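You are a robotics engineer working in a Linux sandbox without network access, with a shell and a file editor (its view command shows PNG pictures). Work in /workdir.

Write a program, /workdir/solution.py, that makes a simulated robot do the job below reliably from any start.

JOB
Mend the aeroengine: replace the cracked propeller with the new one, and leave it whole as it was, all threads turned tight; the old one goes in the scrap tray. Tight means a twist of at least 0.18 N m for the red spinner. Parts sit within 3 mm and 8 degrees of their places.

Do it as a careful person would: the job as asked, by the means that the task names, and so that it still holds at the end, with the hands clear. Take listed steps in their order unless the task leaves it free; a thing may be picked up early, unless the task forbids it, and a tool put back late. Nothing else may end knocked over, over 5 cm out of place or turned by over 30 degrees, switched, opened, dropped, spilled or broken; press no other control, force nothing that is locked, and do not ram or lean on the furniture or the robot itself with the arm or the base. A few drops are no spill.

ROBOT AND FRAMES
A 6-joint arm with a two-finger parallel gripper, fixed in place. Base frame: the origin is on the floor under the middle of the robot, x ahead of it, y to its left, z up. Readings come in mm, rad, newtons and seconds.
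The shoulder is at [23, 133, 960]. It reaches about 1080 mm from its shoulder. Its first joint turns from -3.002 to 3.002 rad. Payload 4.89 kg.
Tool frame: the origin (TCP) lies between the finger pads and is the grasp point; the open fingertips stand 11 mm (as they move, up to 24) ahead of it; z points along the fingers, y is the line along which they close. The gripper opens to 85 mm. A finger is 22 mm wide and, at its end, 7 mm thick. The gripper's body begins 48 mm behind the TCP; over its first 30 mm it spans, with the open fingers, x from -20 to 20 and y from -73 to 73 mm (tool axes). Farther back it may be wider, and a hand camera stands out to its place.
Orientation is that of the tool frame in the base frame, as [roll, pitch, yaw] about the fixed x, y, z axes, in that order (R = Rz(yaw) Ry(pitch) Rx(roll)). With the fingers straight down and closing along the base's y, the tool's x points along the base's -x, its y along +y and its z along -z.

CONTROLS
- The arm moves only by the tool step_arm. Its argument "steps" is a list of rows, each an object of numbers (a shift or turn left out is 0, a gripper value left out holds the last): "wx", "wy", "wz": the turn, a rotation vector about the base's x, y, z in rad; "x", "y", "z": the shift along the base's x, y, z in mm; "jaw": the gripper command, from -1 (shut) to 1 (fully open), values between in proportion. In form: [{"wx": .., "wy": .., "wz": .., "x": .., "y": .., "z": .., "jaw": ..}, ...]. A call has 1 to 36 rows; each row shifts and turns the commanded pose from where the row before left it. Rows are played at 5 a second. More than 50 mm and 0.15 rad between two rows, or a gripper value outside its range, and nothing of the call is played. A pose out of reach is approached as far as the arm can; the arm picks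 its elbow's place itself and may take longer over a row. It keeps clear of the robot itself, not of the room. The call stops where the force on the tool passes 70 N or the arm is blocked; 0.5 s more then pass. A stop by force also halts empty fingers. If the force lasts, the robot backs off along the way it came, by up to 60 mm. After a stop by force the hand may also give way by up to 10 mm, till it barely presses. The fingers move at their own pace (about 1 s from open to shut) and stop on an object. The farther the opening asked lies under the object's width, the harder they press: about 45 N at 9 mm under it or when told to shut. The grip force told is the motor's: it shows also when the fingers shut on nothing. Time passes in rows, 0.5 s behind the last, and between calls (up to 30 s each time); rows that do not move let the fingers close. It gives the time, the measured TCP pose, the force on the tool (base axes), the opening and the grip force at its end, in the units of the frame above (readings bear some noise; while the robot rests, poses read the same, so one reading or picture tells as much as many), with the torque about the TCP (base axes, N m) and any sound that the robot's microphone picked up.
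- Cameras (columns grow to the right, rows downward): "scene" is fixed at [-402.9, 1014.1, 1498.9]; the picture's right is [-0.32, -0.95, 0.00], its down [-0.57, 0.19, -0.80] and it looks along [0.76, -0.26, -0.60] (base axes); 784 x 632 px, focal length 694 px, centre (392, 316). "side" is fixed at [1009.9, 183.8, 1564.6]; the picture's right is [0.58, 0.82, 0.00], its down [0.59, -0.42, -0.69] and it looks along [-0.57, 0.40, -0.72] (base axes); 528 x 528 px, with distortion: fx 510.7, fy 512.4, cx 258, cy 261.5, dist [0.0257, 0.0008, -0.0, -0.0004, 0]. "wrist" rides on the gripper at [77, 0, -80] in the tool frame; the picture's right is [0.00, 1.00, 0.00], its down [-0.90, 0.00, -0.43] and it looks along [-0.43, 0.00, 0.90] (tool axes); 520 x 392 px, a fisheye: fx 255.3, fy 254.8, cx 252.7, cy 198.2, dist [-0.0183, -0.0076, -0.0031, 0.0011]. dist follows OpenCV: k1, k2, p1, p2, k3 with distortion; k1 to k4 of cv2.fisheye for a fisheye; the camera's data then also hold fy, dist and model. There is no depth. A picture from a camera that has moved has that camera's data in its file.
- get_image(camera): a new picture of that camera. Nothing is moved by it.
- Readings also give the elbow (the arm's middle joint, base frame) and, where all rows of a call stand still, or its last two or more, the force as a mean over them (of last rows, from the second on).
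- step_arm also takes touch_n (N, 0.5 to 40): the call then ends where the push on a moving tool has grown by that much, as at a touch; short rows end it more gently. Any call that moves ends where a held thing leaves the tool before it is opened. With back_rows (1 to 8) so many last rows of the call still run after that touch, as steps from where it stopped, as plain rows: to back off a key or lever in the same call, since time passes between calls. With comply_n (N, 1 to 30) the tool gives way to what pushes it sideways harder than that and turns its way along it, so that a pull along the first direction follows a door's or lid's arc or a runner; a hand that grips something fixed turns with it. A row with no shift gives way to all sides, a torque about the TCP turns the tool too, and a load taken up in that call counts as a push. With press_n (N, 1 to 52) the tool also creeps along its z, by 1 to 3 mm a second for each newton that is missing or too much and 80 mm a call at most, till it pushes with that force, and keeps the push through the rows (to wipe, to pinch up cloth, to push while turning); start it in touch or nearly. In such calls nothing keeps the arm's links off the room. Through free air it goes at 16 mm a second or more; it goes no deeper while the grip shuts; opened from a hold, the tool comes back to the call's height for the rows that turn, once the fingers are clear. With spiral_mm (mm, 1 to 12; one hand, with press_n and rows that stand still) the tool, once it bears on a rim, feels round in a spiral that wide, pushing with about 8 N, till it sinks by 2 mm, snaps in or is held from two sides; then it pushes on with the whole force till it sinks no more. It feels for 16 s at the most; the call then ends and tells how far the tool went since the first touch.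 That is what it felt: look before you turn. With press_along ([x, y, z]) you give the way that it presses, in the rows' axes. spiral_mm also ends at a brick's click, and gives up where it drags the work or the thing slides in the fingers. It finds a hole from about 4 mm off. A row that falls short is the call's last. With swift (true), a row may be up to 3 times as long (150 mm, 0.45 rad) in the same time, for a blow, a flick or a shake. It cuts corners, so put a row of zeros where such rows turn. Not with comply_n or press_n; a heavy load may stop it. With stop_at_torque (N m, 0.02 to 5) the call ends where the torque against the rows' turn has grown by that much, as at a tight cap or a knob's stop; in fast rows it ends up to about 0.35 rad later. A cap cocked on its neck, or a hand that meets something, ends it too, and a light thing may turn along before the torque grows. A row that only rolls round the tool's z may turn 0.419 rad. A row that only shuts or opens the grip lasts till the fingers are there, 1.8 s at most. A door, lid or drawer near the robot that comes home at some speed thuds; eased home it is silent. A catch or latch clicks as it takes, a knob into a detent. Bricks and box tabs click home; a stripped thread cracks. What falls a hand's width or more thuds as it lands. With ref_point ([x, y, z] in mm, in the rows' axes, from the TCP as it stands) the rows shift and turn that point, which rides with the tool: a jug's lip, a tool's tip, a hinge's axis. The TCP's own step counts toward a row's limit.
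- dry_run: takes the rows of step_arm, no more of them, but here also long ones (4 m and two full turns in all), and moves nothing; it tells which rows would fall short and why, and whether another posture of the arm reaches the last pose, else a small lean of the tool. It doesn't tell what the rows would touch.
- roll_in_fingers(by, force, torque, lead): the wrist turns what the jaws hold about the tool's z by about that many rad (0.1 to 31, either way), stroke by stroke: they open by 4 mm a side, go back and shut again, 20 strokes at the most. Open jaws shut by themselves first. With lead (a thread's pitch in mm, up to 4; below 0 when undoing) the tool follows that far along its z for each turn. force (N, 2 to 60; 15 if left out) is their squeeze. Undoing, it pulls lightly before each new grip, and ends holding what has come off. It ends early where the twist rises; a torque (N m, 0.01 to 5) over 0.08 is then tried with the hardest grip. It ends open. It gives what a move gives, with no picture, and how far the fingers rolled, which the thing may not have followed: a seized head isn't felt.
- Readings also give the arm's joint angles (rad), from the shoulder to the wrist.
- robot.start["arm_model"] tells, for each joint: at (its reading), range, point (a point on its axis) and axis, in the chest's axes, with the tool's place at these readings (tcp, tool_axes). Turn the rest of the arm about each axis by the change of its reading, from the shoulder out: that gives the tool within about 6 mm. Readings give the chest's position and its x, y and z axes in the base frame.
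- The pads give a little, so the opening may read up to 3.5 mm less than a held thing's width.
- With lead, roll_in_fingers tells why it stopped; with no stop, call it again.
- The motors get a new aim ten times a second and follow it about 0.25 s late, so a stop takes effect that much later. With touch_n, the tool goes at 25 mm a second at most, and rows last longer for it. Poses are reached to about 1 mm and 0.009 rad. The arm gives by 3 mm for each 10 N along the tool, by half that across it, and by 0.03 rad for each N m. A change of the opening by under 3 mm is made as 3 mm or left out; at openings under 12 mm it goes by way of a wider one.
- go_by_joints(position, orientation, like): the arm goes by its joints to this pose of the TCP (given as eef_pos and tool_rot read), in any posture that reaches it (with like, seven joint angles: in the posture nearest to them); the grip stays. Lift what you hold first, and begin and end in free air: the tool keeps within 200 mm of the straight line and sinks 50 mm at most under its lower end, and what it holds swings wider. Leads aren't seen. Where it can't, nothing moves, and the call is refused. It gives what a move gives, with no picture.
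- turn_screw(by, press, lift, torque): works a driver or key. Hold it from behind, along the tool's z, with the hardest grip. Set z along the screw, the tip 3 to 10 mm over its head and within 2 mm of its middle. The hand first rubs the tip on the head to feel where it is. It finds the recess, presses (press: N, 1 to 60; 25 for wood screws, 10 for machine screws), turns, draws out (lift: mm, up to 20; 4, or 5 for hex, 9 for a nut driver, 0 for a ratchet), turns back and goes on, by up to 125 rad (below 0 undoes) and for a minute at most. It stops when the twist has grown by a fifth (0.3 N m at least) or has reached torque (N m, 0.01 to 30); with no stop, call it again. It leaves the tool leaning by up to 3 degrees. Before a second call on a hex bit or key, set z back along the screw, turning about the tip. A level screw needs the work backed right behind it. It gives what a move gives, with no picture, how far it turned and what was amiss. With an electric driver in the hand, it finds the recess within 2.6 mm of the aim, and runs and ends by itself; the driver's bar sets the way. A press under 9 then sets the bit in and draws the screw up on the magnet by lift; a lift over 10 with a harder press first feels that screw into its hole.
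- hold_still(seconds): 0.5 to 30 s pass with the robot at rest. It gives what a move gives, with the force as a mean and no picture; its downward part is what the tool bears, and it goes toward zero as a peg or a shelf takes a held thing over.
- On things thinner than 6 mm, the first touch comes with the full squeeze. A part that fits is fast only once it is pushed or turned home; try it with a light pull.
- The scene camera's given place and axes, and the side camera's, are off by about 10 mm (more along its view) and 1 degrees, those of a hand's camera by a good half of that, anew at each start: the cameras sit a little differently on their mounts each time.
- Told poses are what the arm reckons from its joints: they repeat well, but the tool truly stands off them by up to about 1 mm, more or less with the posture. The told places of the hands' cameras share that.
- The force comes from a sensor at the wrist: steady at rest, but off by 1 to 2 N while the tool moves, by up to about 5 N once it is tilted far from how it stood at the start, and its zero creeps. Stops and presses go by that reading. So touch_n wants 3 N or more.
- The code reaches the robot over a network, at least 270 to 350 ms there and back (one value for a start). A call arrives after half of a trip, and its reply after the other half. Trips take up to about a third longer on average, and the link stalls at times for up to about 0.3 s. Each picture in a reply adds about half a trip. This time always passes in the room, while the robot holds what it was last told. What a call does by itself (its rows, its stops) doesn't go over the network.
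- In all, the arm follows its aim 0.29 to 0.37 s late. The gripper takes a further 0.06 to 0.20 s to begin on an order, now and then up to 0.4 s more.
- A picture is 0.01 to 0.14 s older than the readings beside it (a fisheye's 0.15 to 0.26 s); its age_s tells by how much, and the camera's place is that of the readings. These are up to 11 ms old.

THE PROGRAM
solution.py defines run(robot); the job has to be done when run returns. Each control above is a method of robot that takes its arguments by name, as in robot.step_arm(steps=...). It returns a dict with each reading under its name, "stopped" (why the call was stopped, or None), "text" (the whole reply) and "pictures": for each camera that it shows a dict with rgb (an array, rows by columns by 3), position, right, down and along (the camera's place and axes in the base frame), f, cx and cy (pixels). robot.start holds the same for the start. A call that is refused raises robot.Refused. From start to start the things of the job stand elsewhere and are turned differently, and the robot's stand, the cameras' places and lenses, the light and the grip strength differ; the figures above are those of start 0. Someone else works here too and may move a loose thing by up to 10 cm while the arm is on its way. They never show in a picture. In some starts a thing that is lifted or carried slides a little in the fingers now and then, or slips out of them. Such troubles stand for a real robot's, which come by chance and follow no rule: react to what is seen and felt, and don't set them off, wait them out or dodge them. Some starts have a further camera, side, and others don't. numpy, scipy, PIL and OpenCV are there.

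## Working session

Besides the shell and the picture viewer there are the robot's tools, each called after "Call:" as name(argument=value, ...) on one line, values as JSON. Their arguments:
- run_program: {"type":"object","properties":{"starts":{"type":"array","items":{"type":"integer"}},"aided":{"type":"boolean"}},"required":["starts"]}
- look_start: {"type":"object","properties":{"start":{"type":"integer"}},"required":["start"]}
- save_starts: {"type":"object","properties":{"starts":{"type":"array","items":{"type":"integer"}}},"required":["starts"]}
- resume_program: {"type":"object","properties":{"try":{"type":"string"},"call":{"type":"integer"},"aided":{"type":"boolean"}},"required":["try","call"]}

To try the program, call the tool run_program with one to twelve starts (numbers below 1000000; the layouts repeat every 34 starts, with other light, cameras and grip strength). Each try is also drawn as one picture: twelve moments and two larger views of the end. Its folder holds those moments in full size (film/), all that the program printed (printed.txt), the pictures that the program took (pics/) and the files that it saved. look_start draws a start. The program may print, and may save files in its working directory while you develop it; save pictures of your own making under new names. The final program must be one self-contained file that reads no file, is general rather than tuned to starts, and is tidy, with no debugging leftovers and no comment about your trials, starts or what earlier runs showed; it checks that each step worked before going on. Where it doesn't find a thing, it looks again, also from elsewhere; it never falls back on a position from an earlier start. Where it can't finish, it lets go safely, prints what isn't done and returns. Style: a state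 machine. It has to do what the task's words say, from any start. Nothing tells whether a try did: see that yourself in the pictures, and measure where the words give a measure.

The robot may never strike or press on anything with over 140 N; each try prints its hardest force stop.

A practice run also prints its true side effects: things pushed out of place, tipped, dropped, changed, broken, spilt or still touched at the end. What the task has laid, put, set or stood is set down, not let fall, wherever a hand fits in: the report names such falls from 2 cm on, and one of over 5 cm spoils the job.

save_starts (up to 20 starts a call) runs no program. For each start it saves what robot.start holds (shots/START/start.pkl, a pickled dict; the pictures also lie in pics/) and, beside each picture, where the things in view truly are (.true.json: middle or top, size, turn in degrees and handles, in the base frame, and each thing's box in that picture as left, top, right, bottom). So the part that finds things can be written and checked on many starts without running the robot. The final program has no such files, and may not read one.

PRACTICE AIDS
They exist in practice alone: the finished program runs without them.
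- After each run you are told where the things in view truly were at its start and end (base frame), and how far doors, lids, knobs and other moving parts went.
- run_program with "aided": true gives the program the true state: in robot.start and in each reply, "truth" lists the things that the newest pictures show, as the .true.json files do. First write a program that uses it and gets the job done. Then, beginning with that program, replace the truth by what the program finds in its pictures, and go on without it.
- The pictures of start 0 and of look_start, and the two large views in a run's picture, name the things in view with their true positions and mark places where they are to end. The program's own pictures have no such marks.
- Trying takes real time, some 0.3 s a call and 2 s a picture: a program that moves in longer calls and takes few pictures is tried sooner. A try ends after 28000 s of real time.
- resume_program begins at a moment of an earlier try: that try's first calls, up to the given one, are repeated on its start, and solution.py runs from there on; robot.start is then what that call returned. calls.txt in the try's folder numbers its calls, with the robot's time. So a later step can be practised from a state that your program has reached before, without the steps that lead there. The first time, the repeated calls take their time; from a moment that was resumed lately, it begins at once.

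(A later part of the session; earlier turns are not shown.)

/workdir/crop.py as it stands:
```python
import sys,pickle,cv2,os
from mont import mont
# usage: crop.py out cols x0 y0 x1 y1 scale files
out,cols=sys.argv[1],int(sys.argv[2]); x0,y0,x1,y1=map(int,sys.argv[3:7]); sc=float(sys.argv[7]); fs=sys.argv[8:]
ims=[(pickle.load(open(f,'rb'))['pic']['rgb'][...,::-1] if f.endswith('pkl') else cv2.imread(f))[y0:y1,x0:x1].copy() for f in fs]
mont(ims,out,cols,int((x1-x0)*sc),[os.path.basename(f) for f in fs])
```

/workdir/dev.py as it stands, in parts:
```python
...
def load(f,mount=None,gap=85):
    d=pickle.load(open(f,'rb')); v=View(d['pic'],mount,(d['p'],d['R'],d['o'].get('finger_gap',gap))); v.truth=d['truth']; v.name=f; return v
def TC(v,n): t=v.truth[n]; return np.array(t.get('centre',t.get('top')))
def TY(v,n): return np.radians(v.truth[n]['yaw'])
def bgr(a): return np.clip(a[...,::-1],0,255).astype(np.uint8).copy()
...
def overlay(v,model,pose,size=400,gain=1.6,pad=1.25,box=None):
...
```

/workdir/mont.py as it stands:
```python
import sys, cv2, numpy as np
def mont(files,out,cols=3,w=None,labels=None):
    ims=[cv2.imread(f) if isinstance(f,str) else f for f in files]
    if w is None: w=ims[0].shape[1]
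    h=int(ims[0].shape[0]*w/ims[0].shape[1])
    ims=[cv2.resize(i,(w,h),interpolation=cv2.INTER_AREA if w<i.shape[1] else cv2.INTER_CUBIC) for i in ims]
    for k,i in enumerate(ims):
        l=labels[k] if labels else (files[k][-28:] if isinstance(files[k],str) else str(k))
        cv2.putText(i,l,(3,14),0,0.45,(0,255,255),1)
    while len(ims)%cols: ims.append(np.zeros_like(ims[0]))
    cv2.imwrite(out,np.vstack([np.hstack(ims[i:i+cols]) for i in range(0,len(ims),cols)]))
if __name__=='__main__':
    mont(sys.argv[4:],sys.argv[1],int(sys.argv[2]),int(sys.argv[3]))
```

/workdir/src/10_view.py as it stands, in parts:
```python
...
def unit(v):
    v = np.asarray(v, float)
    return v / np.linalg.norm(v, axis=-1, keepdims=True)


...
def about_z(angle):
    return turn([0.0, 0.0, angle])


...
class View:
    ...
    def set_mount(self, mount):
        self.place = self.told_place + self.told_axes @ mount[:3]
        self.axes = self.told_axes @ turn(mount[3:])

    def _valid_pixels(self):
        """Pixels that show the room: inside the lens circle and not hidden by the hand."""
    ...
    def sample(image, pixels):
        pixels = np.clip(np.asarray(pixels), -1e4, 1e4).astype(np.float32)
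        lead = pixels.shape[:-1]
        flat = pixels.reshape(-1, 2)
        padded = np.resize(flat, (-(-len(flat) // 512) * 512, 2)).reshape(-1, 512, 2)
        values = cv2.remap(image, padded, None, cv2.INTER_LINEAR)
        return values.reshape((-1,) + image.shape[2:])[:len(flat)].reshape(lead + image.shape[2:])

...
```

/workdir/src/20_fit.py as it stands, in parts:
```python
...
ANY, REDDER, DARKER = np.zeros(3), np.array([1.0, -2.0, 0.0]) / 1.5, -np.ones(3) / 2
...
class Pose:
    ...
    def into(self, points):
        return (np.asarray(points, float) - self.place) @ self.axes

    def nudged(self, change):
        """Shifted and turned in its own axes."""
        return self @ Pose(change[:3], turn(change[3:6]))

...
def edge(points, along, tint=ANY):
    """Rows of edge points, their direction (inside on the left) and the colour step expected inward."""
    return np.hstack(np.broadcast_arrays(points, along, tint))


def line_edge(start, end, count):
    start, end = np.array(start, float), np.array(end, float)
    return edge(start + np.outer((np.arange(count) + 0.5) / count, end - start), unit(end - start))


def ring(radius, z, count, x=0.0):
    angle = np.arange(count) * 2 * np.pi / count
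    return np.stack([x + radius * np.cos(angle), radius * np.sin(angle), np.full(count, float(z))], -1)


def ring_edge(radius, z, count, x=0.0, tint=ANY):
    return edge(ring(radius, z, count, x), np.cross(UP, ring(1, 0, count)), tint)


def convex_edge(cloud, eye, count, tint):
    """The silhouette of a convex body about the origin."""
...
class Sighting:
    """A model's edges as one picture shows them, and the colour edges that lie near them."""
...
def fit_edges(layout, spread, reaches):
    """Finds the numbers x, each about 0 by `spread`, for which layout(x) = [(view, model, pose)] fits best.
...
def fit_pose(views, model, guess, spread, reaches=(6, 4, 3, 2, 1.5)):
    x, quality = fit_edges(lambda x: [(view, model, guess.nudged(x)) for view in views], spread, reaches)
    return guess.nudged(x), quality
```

View /workdir/v/a.png

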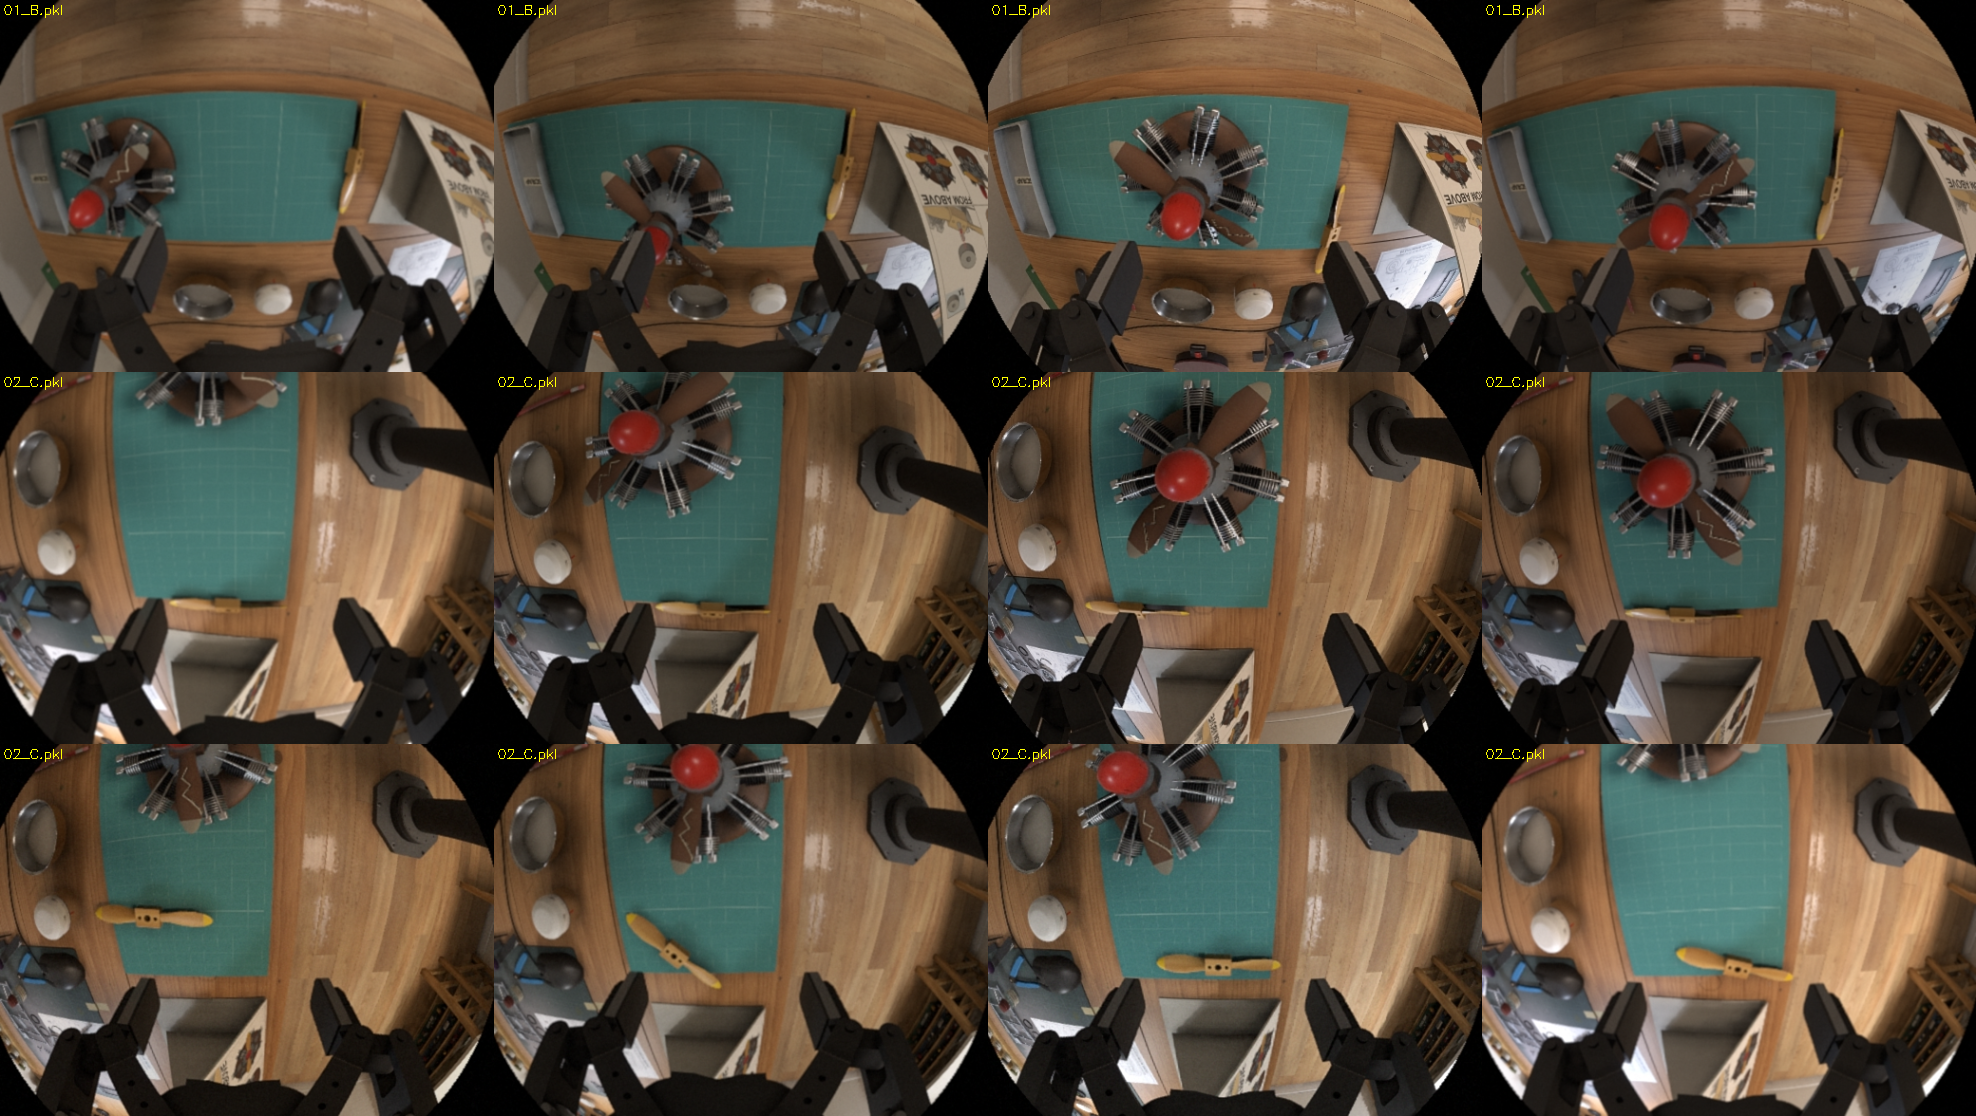

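```bash
cd /workdir && python3 - <<'E'
from dev import *
v=load(f'runs/009_start4/02_C.pkl'); print([(k,t.get('size')) for k,t in v.truth.items()])
for s in (4,19,28,32,31,26,8,2,11,15,22,30):
    v=load(f'runs/009_start{s}/02_C.pkl'); L=[k for k,t in v.truth.items() if t.get('size',[0])[0]==420][0]; l=v.truth[L]
    F=Pose(TC(v,L),about_z(TY(v,L))); t=v.truth['new propeller']
    M=Pose(TC(v,'teal project board'),about_z(TY(v,'teal project board')))
    print(s,l['size'],l['yaw'],'prop rel leaflet',F.into(TC(v,'new propeller'))[:2]-[210,-96.5],'yaw',t['yaw']-l['yaw'],'tilt',t['tilt'],t['foot_top_z'],'in mat',M.into(TC(v,'new propeller'))[:2],'engine',M.into(TC(v,'red spinner'))[:2])
E
python3 crop.py v/a.png 3 250 40 520 330 2.2 runs/009_start{4,19,28}/01_B.pkl; python3 crop.py v/b.png 3 110 200 350 392 2.5 runs/009_start{4,19,28}/02_C.pkl; python3 -c "
import cv2,numpy as np
a=cv2.imread('v/a.png');b=cv2.imread('v/b.png');b=cv2.resize(b,(a.shape[1],b.shape[0]));cv2.imwrite('v/a.png',np.vstack([a,b]))"
```

```text
[('model aeroengine', [157.0, 153.0, 122.0]), ('new propeller', [168.0, 26.0, 14.0]), ('hub plate', [34.0, 32.0, 9.0]), ('red spinner', [30.0, 30.0, 36.0]), ('cracked propeller', [168.0, 26.0, 14.0]), ('scrap tray', [90.0, 205.0, 24.0]), ('teal project board', [550.0, 220.0, 9.0]), ('steel parts dish', [110.0, 107.0, 42.0]), ('timer dial', None), ('pencil', [172.0, 8.0, 8.0]), ('kitchen timer', [62.0, 62.0, 34.0]), ('black computer mouse', [66.0, 112.0, 36.0]), ('right mouse button', None), ('left mouse button', None), ('scroll wheel', None)]Traceback (most recent call last):
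  File "<stdin>", line 4, in <module>
IndexError: list index out of range
```

View /workdir/v/a.png

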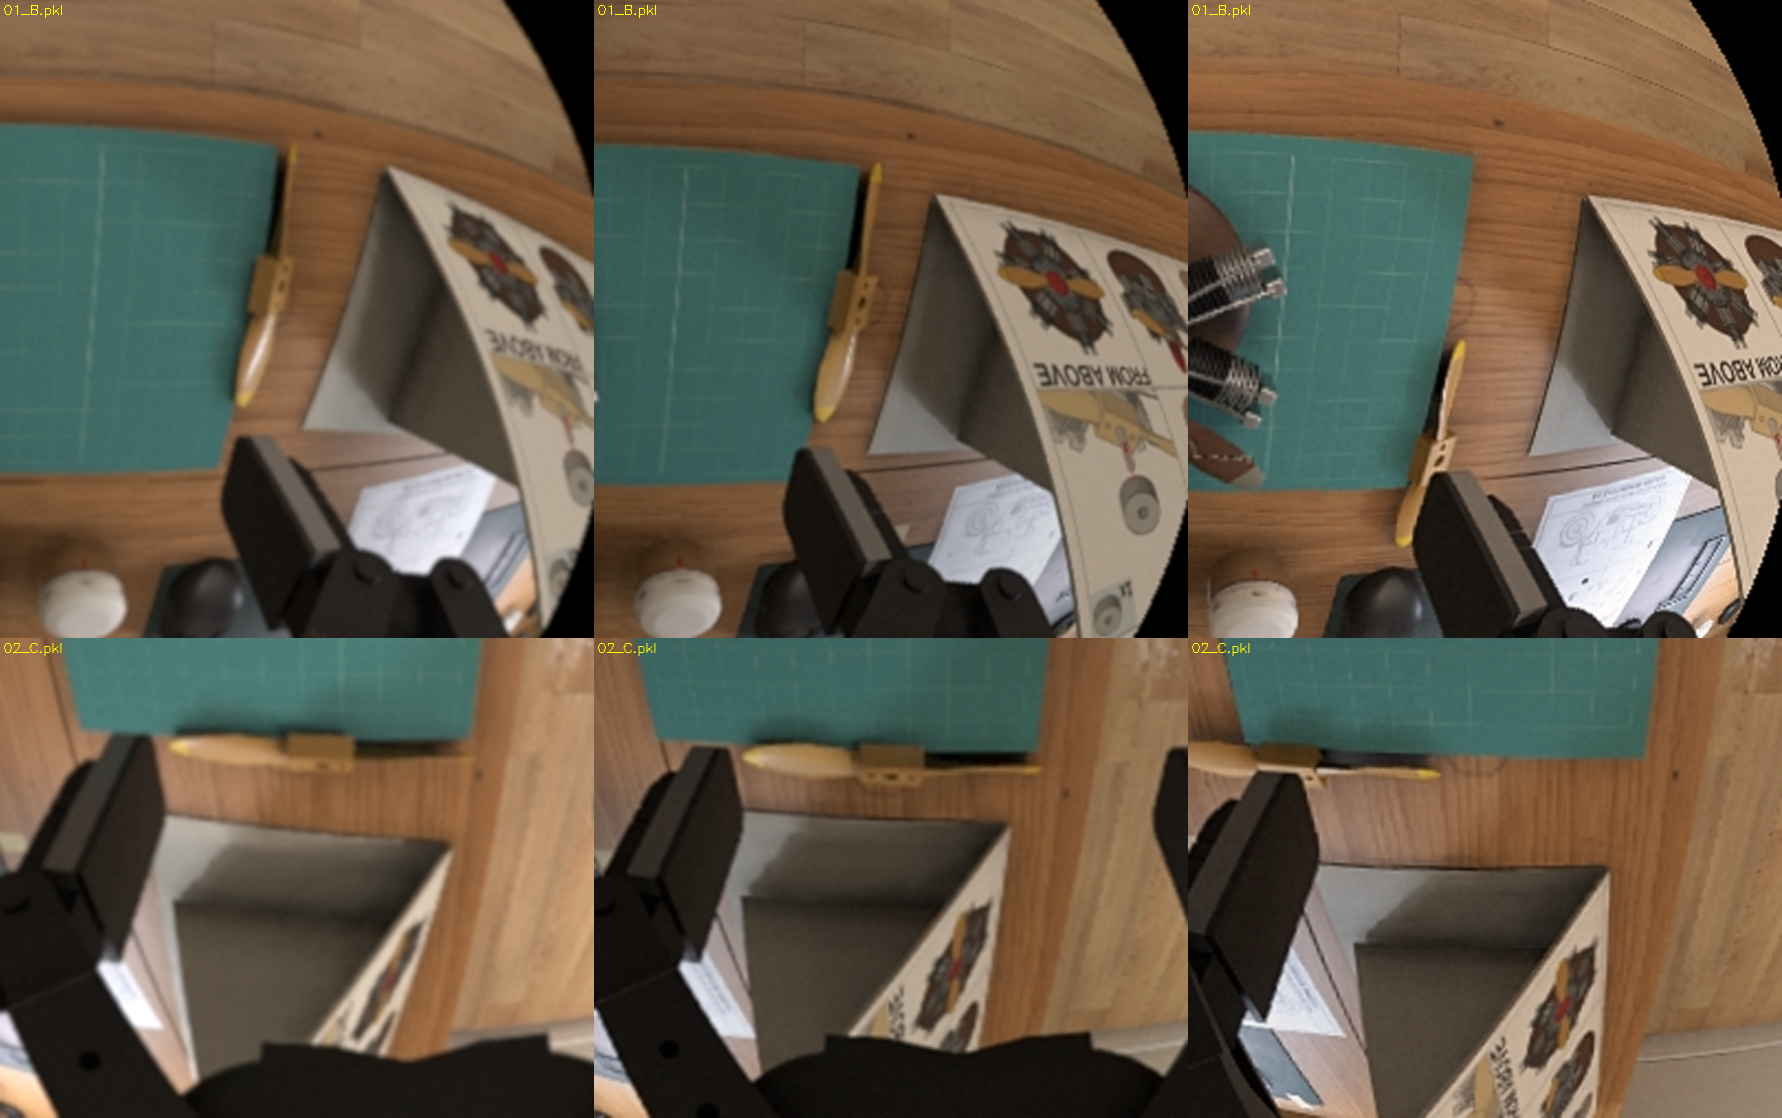

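```bash
cd /workdir && ls shots/4/pics runs/009_start4/pics; python3 - <<'E'
import json,glob,pickle
for f in glob.glob('shots/4/pics/*.true.json'):
    d=json.load(open(f)); d=d.get('things',d) if isinstance(d,dict) else d
    print(f,[t['name'] for t in d])
for f in sorted(glob.glob('runs/009_start4/*.pkl')): print(list(pickle.load(open(f,'rb'))['truth']))
E
head -c 1200 runs/009_start4/printed.txt; cat runs/009_start4/solution.py | tail -25
```

```text
runs/009_start4/pics:
000_scene.json
000_scene.png
000_side.json
000_side.png
000_wrist.json
000_wrist.png
002_wrist.json
002_wrist.png
005_wrist.json
005_wrist.png
007_wrist.json
007_wrist.png

shots/4/pics:
000_scene.json
000_scene.png
000_scene.true.json
000_side.json
000_side.png
000_side.true.json
000_wrist.json
000_wrist.png
000_wrist.true.json
shots/4/pics/000_wrist.true.json ['model aeroengine', 'new propeller', 'hub plate', 'red spinner', 'cracked propeller', 'scrap tray', 'teal project board']
shots/4/pics/000_side.true.json ['model aeroengine', 'new propeller', 'hub plate', 'red spinner', 'cracked propeller', 'scrap tray', 'teal project board']
shots/4/pics/000_scene.true.json ['model aeroengine', 'new propeller', 'hub plate', 'red spinner', 'cracked propeller', 'scrap tray', 'teal project board']
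['model aeroengine', 'new propeller', 'hub plate', 'red spinner', 'cracked propeller', 'scrap tray', 'teal project board', 'steel parts dish', 'timer dial', 'pencil', 'kitchen timer']
['model aeroengine', 'new propeller', 'hub plate', 'red spinner', 'cracked propeller', 'scrap tray', 'teal project board', 'steel parts dish', 'timer dial', 'pencil', 'kitchen timer', 'black computer mouse', 'right mouse button', 'left mouse button', 'scroll wheel']
['model aeroengine', 'new propeller', 'hub plate', 'red spinner', 'cracked propeller', 'scrap tray', 'teal project board', 'steel parts dish', 'timer dial', 'pencil', 'kitchen timer', 'black computer mouse', 'right mouse button', 'left mouse button', 'scroll wheel']
        n=int(max(1,np.ceil(np.linalg.norm(d)/v),np.ceil(np.linalg.norm(rv)/w)))
        row=dict(zip(['x','y','z','wx','wy','wz'],map(float,np.r_[d,rv]/n)))
        if jaw is not None: row['jaw']=jaw
        rows=[row]*n+[{'x':0.}]*tail
        for i in range(0,len(rows),36): o=s.step(rows[i:i+36],**k)
        return o
    def pic(s,tag,cam='wrist'):
        o=s.upd(s.r.get_image(camera=cam)); pc=o['pictures'][cam]
        pickle.dump(dict(pic=pc,p=s.p,R=s.R,truth=dict(s.truth),o={k:v for k,v in o.items() if k!='pictures'}),open(f'{s.n:02d}_{tag}.pkl','wb')); s.n+=1
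        return pc
def reach(p,R):
    a=R[:,2]; W=np.array(p)-a*241.9; d=W[:2]-[60,0]; t=np.arctan2(d[1],d[0])-np.arcsin(134/np.hypot(*d))
    n=np.array([-np.sin(t),np.cos(t),0]); e=np.cross(a,n); e/=np.linalg.norm(e)
    return 817-np.linalg.norm(W-100*e-134*n-[60,0,960])
def run(robot):
    a=A(robot)
    U=np.array([.7071,-.7071]);V=np.array([.7071,.7071]); t=a.truth['scrap tray']; M=np.array(t.get('top',t.get('centre'))[:2])-220*U
    Y=np.pi+0.785
    def fit(q,z,R):
        q=np.array(q)
        while reach([*q,z],R)<8: q=q-5*V
        return [*q,z]
    p=fit(M-50*V,1060,down(Y)); a.go(p,down(Y),tail=2); a.pic('A')
    p=fit(M-50*V-130*U,1000,down(Y)); a.go(p,down(Y),tail=2); a.pic('B')
    R=down(Y+1.57); p=fit(M-50*V-150*U,985,R); a.go(p,R,tail=2); a.pic('C')
```

```bash
cd /workdir && grep -l -i "leaflet" -r runs shots start0 pics 2>/dev/null | head; ls; python3 - <<'E'
import glob,pickle
names={}
for f in glob.glob('runs/*/*.pkl'):
    for k,t in pickle.load(open(f,'rb'))['truth'].items(): names.setdefault(k,[]).append(f)
for k,v in names.items(): print(k,len(v),v[0])
E
```

```text
runs/011_start21/26_high.pkl
runs/011_start21/29_stop.pkl
runs/011_start21/27_above.pkl
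runs/011_start21/28_grip.pkl
runs/011_start21/30_stop2.pkl
runs/009_start31/02_C.pkl
runs/009_start31/01_B.pkl
runs/011_start7/44_over.pkl
runs/011_start7/33_high.pkl
runs/011_start7/30_over.pkl
crop.py
dev.py
exp.py
lib0.py
mont.py
pics
runs
shots
showlog.py
solution.py
src
start0
summ.py
t1.py
t2.py
t3.py
v
model aeroengine 494 runs/009_start32/00_A.pkl
new propeller 494 runs/009_start32/00_A.pkl
hub plate 494 runs/009_start32/00_A.pkl
red spinner 494 runs/009_start32/00_A.pkl
cracked propeller 494 runs/009_start32/00_A.pkl
scrap tray 494 runs/009_start32/00_A.pkl
teal project board 494 runs/009_start32/00_A.pkl
steel parts dish 494 runs/009_start32/00_A.pkl
timer dial 494 runs/009_start32/00_A.pkl
pencil 494 runs/009_start32/00_A.pkl
kitchen timer 494 runs/009_start32/00_A.pkl
black computer mouse 450 runs/009_start32/02_C.pkl
right mouse button 450 runs/009_start32/02_C.pkl
left mouse button 403 runs/009_start32/02_C.pkl
scroll wheel 358 runs/009_start32/02_C.pkl
magnifying glass 400 runs/011_start3/44_over.pkl
nipper handle 105 runs/011_start3/44_over.pkl
blue sprue nippers 45 runs/011_start3/44_over.pkl
tweezer leg 21 runs/011_start3/44_over.pkl
aeroengine leaflet 138 runs/011_start21/26_high.pkl
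instruction sheet 18 runs/011_start7/44_over.pkl
parts case lid 55 runs/011_start1/44_over.pkl
orange parts case 55 runs/011_start1/44_over.pkl
steel tweezers 22 runs/011_start5/44_over.pkl
```

```bash
cd /workdir && cat > src/30_models.py <<'E'
# ---------------------------------------------------------------- shapes of the things

TEALER = np.array([-1.5, 1.5, 0.0])
MAT_HALF, MAT_THICK = np.array([275.0, 110.0]), 9.0
SPINNER_HALF = 17.7
SPINNER_SKIN = np.vstack([ring(14.8, -SPINNER_HALF, 48)] + [
    ring(14.8 * np.cos(a) ** 1.3, -5.7 + 23.4 * np.sin(a), 48) for a in np.linspace(0, np.pi / 2, 14)])


def rectangle(half):
    corners = np.array([(-1, -1), (1, -1), (1, 1), (-1, 1)]) * half
    return list(zip(corners, np.roll(corners, -1, 0)))


def mat_model(eye):
    sides = []
    for start, end in rectangle(MAT_HALF):
        along = unit(end - start)
        z = -MAT_THICK if (eye[:2] - start) @ [along[1], -along[0]] > 0 else 0.0
        sides.append(line_edge([*start, z], [*end, z], int(np.linalg.norm(end - start) / 18), TEALER))
    return np.vstack(sides)


def spinner_model(eye):
    return convex_edge(SPINNER_SKIN, eye, 40, REDDER)
E
python3 - <<'E'
import re
s=open('/workdir/src/20_fit.py').read()
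s=s.replace("def line_edge(start, end, count):","def line_edge(start, end, count, tint=ANY):").replace("unit(end - start))\n\n\ndef ring(","unit(end - start), tint)\n\n\ndef ring(")
open('/workdir/src/20_fit.py','w').write(s)
E
cat >> dev.py <<'E'
def calib(vs,verbose=False):
    v0=vs[0]; c=TC(v0,'red spinner'); c[2]=917.7
    m=Pose(np.r_[TC(v0,'teal project board')[:2],789],about_z(TY(v0,'teal project board')))
    def layout(x):
        for v in vs: v.set_mount(x[:6])
        M=m.nudged([x[6],x[7],0,0,0,x[8]])
        return [(v,spinner_model,Pose(c+[x[9],x[10],0])) for v in vs]+[(v,mat_model,M) for v in vs]
    x,q=fit_edges(layout,[6,6,6,.012,.012,.012,5,5,.02,3,3],(14,10,6,4,3,2,1.5,1.5))
    l=layout(x)
    for v in vs: v.valid=v._valid_pixels()
    if verbose: print(v0.name,'mount',x[:3],np.degrees(x[3:6]),'mat',x[6:8],np.degrees(x[8]).round(2),'sp',x[9:],'q %.2f'%q,np.array([Sighting(*k,1.5).offsets.mean() for k in l]))
    return x[:6],l
E
cat > t4.py <<'E'
from dev import *
mounts={}
for run in ['011_start5','011_start1','011_start3','011_start7','011_start17','011_start21']+[os.path.basename(d) for d in glob.glob('runs/009*')]:
    vs=[load(f) for f in sorted(glob.glob(f'runs/{run}/0[0-4]*.pkl'))]
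    mounts[run],l=calib(vs,True)
    if run=='011_start5': mont([overlay(*k,size=600,pad=1.05) for k in l[5:]],'v/a.png',3)
pickle.dump(mounts,open('mounts.pkl','wb'))
E
time python3 t4.py
```

```text
runs/011_start5/00_A.pkl mount [-6.24 -2.74 -0.88] [-0.36 -0.23 -0.32] mat [-0.01  1.45] 0.14 sp [-0.31  0.81] q 0.80 [-0.11 -0.06  0.22  0.44  0.37 -0.09 -0.    0.05 -0.01 -0.08]
runs/011_start1/00_A.pkl mount [ 4.23 -3.23 -5.56] [ 0.36 -0.15 -0.39] mat [-0.83  1.1 ] -0.66 sp [0.18 0.81] q 0.81 [-0.01 -0.29  0.44 -0.01  0.13 -0.21  0.01 -0.01  0.    0.01]
runs/011_start3/00_A.pkl mount [1.43 3.27 9.37] [0.31 0.71 0.46] mat [2.23 0.92] 0.04 sp [ 0.59 -0.16] q 0.78 [-0.12 -0.06  0.34  0.19  0.18 -0.11 -0.04 -0.16  0.08  0.16]
runs/011_start7/00_A.pkl mount [-5.69 -4.55  5.57] [0.03 0.1  0.1 ] mat [ 0.2  -0.26] 0.06 sp [-0.01 -0.86] q 0.78 [-0.03 -0.07  0.39  0.45  0.5  -0.12 -0.06  0.04 -0.02  0.12]
runs/011_start17/00_A.pkl mount [0.53 0.35 9.4 ] [-0.18 -0.11  0.19] mat [-2.34 -0.51] -0.5 sp [-1.63 -0.06] q 0.77 [-0.17 -0.03  0.34  0.39  0.53 -0.11  0.03 -0.08  0.08 -0.1 ]
runs/011_start21/00_A.pkl mount [ 1.35  1.98 -6.8 ] [0.29 0.64 0.47] mat [0.79 0.53] 0.53 sp [-0.31 -0.74] q 0.78 [ 0.02 -0.01  0.32  0.32  0.35 -0.14 -0.    0.02 -0.05  0.11]
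runs/009_start32/00_A.pkl mount [ 1.95 -5.18  7.4 ] [ 0.12 -0.18  0.21] mat [0.59 0.76] 0.14 sp [ 0.35 -0.57] q 0.83 [ 0.28  0.36 -0.12 -0.11 -0.01 -0.02]
runs/009_start26/00_A.pkl mount [  4.49   0.41 -11.7 ] [-0.25  0.61 -0.09] mat [ 0.07 -0.  ] 0.1 sp [ 0.22 -0.68] q 0.82 [-0.25  0.28 -0.11 -0.03  0.   -0.06]Traceback (most recent call last):
  File "/workdir/t4.py", line 5, in <module>
    mounts[run],l=calib(vs,True)
                  ~~~~~^^^^^^^^^
  File "/workdir/dev.py", line 38, in calib
    x,q=fit_edges(layout,[6,6,6,.012,.012,.012,5,5,.02,3,3],(14,10,6,4,3,2,1.5,1.5))
        ~~~~~~~~~^^^^^^^^^^^^^^^^^^^^^^^^^^^^^^^^^^^^^^^^^^^^^^^^^^^^^^^^^^^^^^^^^^^
  File "/workdir/src/20_fit.py", line 112, in fit_edges
    sightings = [Sighting(view, model, pose, reach) for view, model, pose in layout(x)]
                 ~~~~~~~~^^^^^^^^^^^^^^^^^^^^^^^^^^
  File "/workdir/src/20_fit.py", line 81, in __init__
    colours = view.sample(view.smooth, pixels[:, None] + steps[:, None] * self.normals[:, None])
  File "/workdir/src/10_view.py", line 97, in sample
    values = cv2.remap(image, padded, None, cv2.INTER_LINEAR)
cv2.error: OpenCV(4.12.0) /io/opencv/modules/imgproc/src/imgwarp.cpp:1703: error: (-215:Assertion failed) !_map1.empty() in function 'remap'


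real	0m1.403s
user	0m1.435s
sys	0m0.143s
```

View /workdir/v/a.png

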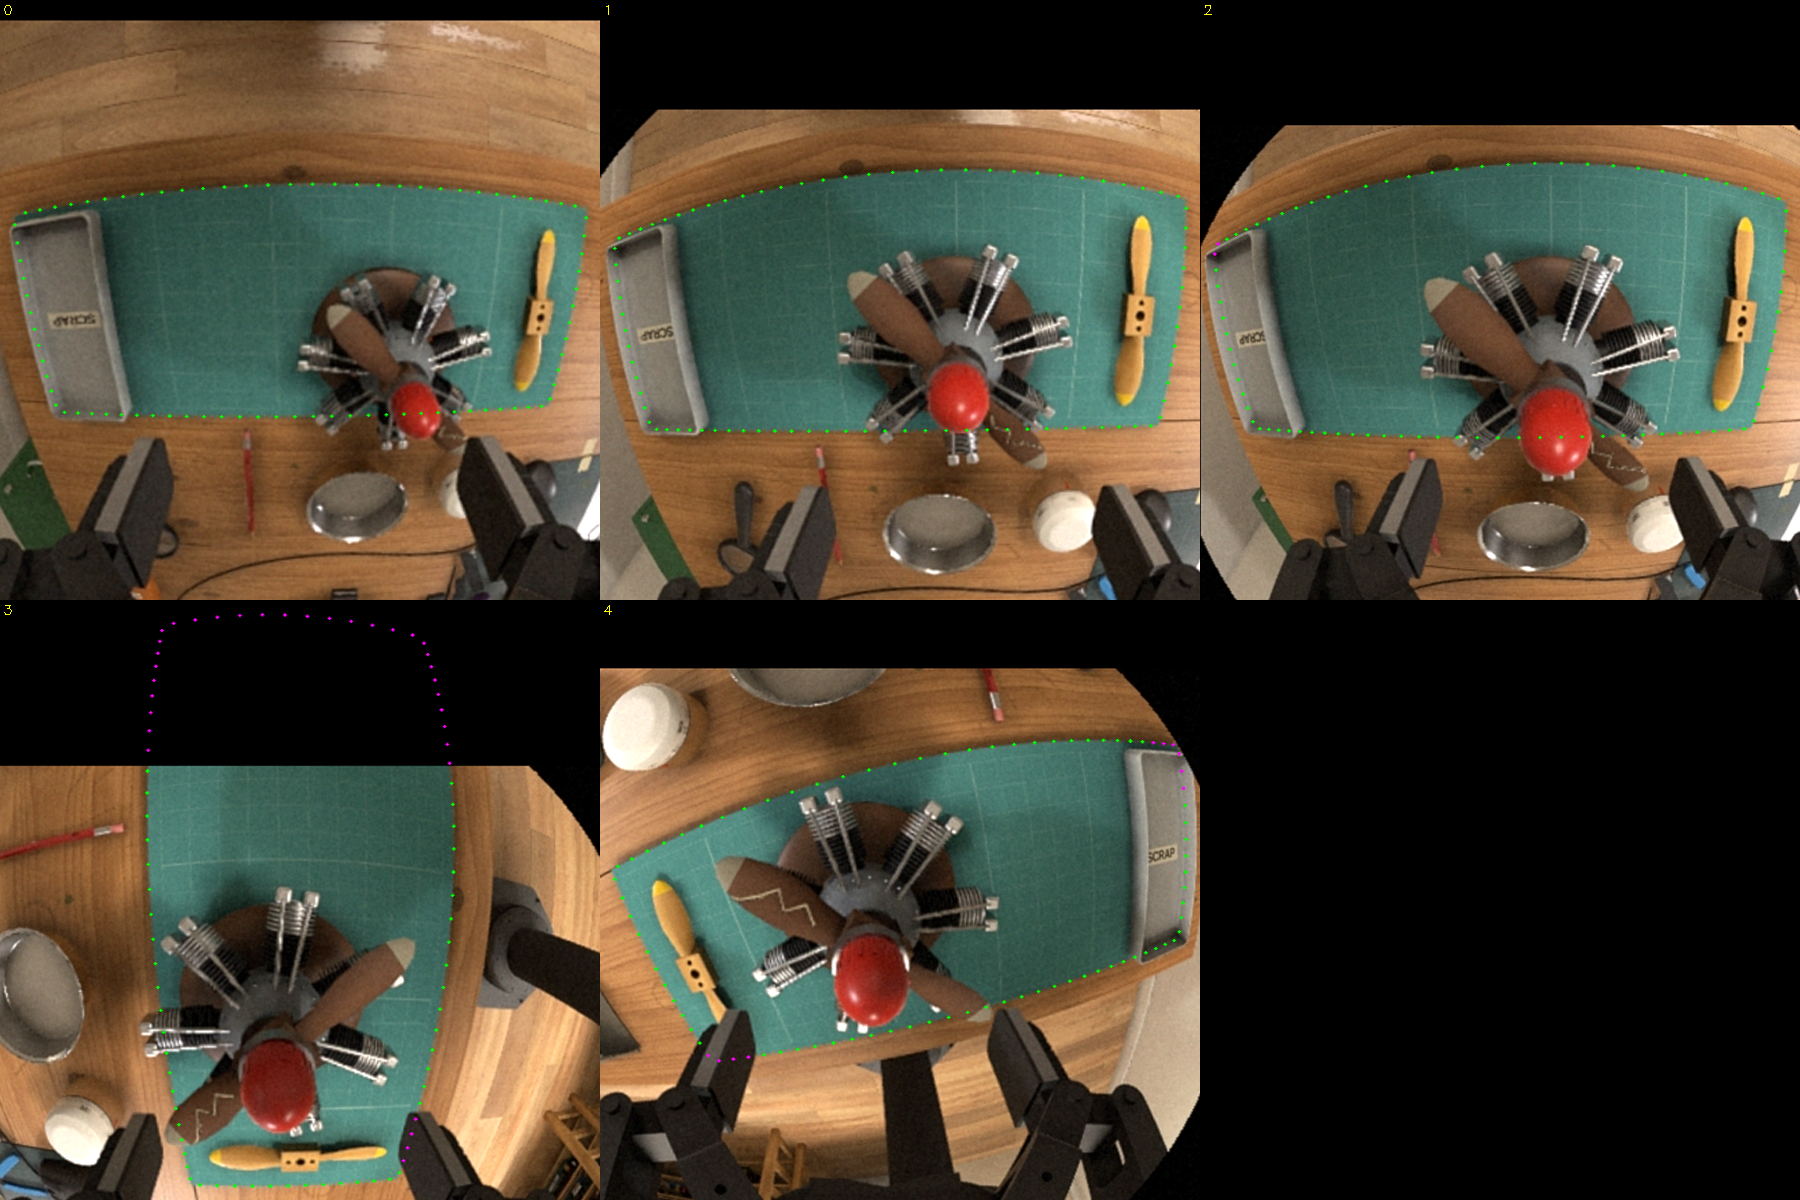

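```bash
cd /workdir && python3 - <<'E'
s=open('src/10_view.py').read()
s=s.replace("padded = np.resize(flat, (-(-len(flat) // 512) * 512, 2)).reshape(-1, 512, 2)","padded = np.pad(flat, ((0, 512 - len(flat) % 512), (0, 0))).reshape(-1, 512, 2)")
open('src/10_view.py','w').write(s)
s=open('src/30_models.py').read()
s=s.replace("14.8","15.0")
s+='''

PROPELLER_HALF = np.array([84.0, 13.0, 7.0])
HUB_HALF = np.array([16.0, 13.0, 7.0])
# Sections of a blade: distance from the middle, half chord, half thickness, pitch angle.
BLADE = np.array([[20, 7.5, 4.5, 0.3], [30, 9.0, 3.5, 0.4], [42, 11.0, 2.5, 0.4], [55, 11.5, 2.0, 0.35],
                  [68, 9.5, 1.5, 0.3], [76, 7.0, 1.2, 0.25], [82, 3.5, 1.0, 0.25]])


def blade_skin():
    """Rings of points round both blades."""
    reach = np.linspace(BLADE[0, 0], BLADE[-1, 0], 16)
    chord, thick, pitch = (np.interp(reach, BLADE[:, 0], BLADE[:, k])[:, None] for k in (1, 2, 3))
    round_ = ring(1, 0, 24)
    across = (chord * round_[:, 0] + 1j * thick * round_[:, 1]) * np.exp(1j * pitch)
    one = np.stack(np.broadcast_arrays(reach[:, None], across.real, across.imag), -1)
    return np.stack([one, one * [-1, -1, 1]])


BLADE_SKIN = blade_skin()


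def blades_model(eye):
    side = np.cross([1, 0, 0], -eye)
    edges = []
    for blade in BLADE_SKIN:
        offset = blade - eye
        bearing = (offset @ side) / -(offset[..., 1:] @ eye[1:])
        for pick, way in ((bearing.argmax(1), -1), (bearing.argmin(1), 1)):
            points = blade[np.arange(len(blade)), pick]
            along = unit(np.gradient(points, axis=0))
            edges.append(edge(points, way * along * np.sign(along[:, :1])))
        end = np.sign(blade[0, 0, 0])
        edges += 3 * [edge([[end * PROPELLER_HALF[0], 0, 0]], [0, end, 0])]
    return np.vstack(edges)


def hub_model(eye):
    top = HUB_HALF[2] * np.sign(eye[2])
    edges = [ring_edge(radius, top, count, x, DARKER) for radius, count, x in ((4.7, 14, 0), (2.7, 8, -11), (2.7, 8, 11))]
    if eye[2] < 0:
        edges = [rows * [1, 1, 1, -1, -1, -1, 1, 1, 1] for rows in edges]
    for start, end in rectangle(HUB_HALF[:2]):
        edges.append(line_edge([*start, top], [*end, top], 8))
        if start[1] == end[1] and eye[1] / start[1] > 1:
            edges.append(line_edge([*start, -top], [*end, -top], 8))
    return np.vstack(edges)


def propeller_model(eye):
    return np.vstack([hub_model(eye), blades_model(eye)])
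'''
open('src/30_models.py','w').write(s)
E
python3 t4.py | cut -c1-140; cat >> dev.py <<'E'
MO=pickle.load(open('/workdir/mounts.pkl','rb')) if os.path.exists('/workdir/mounts.pkl') else {}
def gapof(f):
    t=os.path.basename(f)[3:-4]; n=int(os.path.basename(f)[:2])
    if n<5 or '009' in f: return 85
    return 30 if t in('off','lift','carry','low','grip','over','in') else 47
def L(f):
    f=glob.glob('/workdir/runs/'+f+'*.pkl')[0]; return load(f,MO[f.split('/')[-2]],gapof(f))
def TP(v,n): return Pose(TC(v,n),about_z(TY(v,n)))
E
cat > t5.py <<'E'
from dev import *
ims=[]
for f in ['011_start5/02','011_start5/27','011_start5/30']:
    v=L(f); im=bgr(v.rgb*2); c,_=cv2.findContours(v.valid,cv2.RETR_LIST,cv2.CHAIN_APPROX_NONE); cv2.drawContours(im,c,-1,(0,255,0),1); ims.append(cv2.resize(im,(600,600)))
for f in ['011_start5/27','011_start5/30','011_start7/27','011_start5/03','011_start5/19','011_start7/26']:
    v=L(f); n='cracked propeller' if '19' in f else 'new propeller'
    p,q=fit_pose([v],propeller_model,TP(v,n),[3,3,1,.02,.02,.05]); print(f,q,p.place-TC(v,n),np.degrees([p.yaw-TY(v,n),p.tilt])); ims.append(overlay(v,propeller_model,p,600,pad=1.05))
mont(ims,'v/a.png',3)
E
python3 t5.py
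```

```text
runs/011_start5/00_A.pkl mount [-6.37 -2.69 -0.9 ] [-0.36 -0.22 -0.28] mat [-0.09  1.43] 0.11 sp [-0.1   0.92] q 0.81 [-0.23 -0.27  0.01  0.
runs/011_start1/00_A.pkl mount [ 4.36 -3.32 -5.64] [ 0.35 -0.17 -0.38] mat [-0.79  1.09] -0.67 sp [0.19 0.89] q 0.81 [-0.21 -0.47  0.18 -0. 
runs/011_start3/00_A.pkl mount [1.62 3.22 9.19] [0.3  0.68 0.47] mat [2.21 0.89] 0.03 sp [ 0.67 -0.05] q 0.79 [-0.23 -0.29  0.13  0.14 -0.08
runs/011_start7/00_A.pkl mount [-5.71 -4.56  5.53] [0.02 0.1  0.1 ] mat [ 0.11 -0.24] 0.07 sp [ 0.16 -0.81] q 0.81 [-0.14 -0.21  0.22  0.29 
runs/011_start17/00_A.pkl mount [0.54 0.36 9.37] [-0.19 -0.12  0.2 ] mat [-2.39 -0.5 ] -0.5 sp [-1.45 -0.01] q 0.79 [-0.31 -0.19  0.06  0.21
runs/011_start21/00_A.pkl mount [ 1.2   1.97 -6.86] [0.28 0.65 0.53] mat [0.67 0.52] 0.47 sp [-0.19 -0.71] q 0.80 [-0.16 -0.23  0.09  0.26  
runs/009_start32/00_A.pkl mount [ 2.17 -5.19  7.43] [ 0.12 -0.2   0.18] mat [0.63 0.75] 0.17 sp [ 0.28 -0.48] q 0.82 [ 0.09  0.16 -0.43 -0.0
runs/009_start26/00_A.pkl mount [  4.62   0.41 -11.74] [-0.24  0.59 -0.07] mat [ 0.07 -0.09] 0.08 sp [ 0.39 -0.8 ] q 0.80 [-0.31  0.09 -0.34
runs/009_start31/00_A.pkl mount [  1.85  -2.55 -12.42] [0.07 0.42 0.09] mat [0.67 0.53] -0.43 sp [ 0.61 -1.64] q 0.85 [-0.27  0.23 -0.25 -0.
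runs/009_start8/00_A.pkl mount [ 1.96 -0.17 -3.61] [ 0.74 -0.02 -0.08] mat [0.16 1.43] 0.07 sp [1.58 0.49] q 0.80 [ 0.03  0.39 -0.12 -0.05 -
runs/009_start19/00_A.pkl mount [-1.54  0.32 -5.45] [-0.01  0.57 -0.14] mat [0.79 0.94] -0.12 sp [ 0.48 -1.08] q 0.78 [-0.28 -0.07 -0.04 -0.
runs/009_start15/00_A.pkl mount [  5.85   5.57 -19.59] [-0.15 -0.01 -0.5 ] mat [0.09 0.98] 0.18 sp [ 0.84 -0.34] q 0.84 [-0.25  0.05   nan -
runs/009_start28/00_A.pkl mount [-2.36 -0.75 11.51] [-0.16 -0.28 -0.36] mat [-0.4  -0.21] -0.09 sp [ 0.14 -0.67] q 0.86 [-0.25  0.13 -0.29 -
runs/009_start2/00_A.pkl mount [-2.97 -3.45 -5.86] [-0.69 -0.06 -0.44] mat [-0.76 -0.38] -0.2 sp [ 0.5  -0.92] q 0.81 [-0.33  0.07   nan -0.
runs/009_start11/00_A.pkl mount [-6.69 -3.65  6.74] [-0.44  0.07  0.37] mat [0.33 1.12] -0.34 sp [-0.06 -0.53] q 0.78 [-0.1  -0.08   nan  0.
runs/009_start4/00_A.pkl mount [-5.43  2.33 -0.63] [-0.51 -0.1  -0.34] mat [-0.29  0.29] -0.2 sp [ 0.06 -0.12] q 0.77 [-0.44  0.27   nan -0.
runs/009_start30/00_A.pkl mount [-1.44  4.66 -0.02] [ 0.36 -0.22  0.22] mat [0.41 1.03] -0.01 sp [ 0.36 -0.12] q 0.84 [-0.29  0.2  -0.39 -0.
runs/009_start22/00_A.pkl mount [-1.15  1.83  0.24] [-0.29 -0.13  0.22] mat [-1.48 -0.42] -0.1 sp [-1.01  0.2 ] q 0.82 [-0.13  0.23 -0.13 -0
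011_start5/27 0.6593639082924914 [-0.22  1.1   0.17] [1.26 0.59]
011_start5/30 0.6292448135071524 [-0.49  0.48  0.75] [-0.64  0.07]
011_start7/27 0.6336566816180227 [-0.44 -0.87  0.51] [1.33 0.4 ]
011_start5/03 0.7900318919434172 [-0.59  0.33  0.06] [0.17 0.2 ]
011_start5/19 0.5351478473274565 [-0.56  0.92  0.3 ] [0.95 0.41]
011_start7/26 0.6510553167397602 [-0.13 -0.72  0.13] [1.38 0.15]/workdir/dev.py:41: RuntimeWarning: Mean of empty slice.
  if verbose: print(v0.name,'mount',x[:3],np.degrees(x[3:6]),'mat',x[6:8],np.degrees(x[8]).round(2),'sp',x[9:],'q %.2f'%q,np.array([Sighting(*k,1.5).offsets.mean() for k in l]))
numpy/_core/_methods.py:144: RuntimeWarning: invalid value encountered in scalar divide
  ret = ret.dtype.type(ret / rcount)
```

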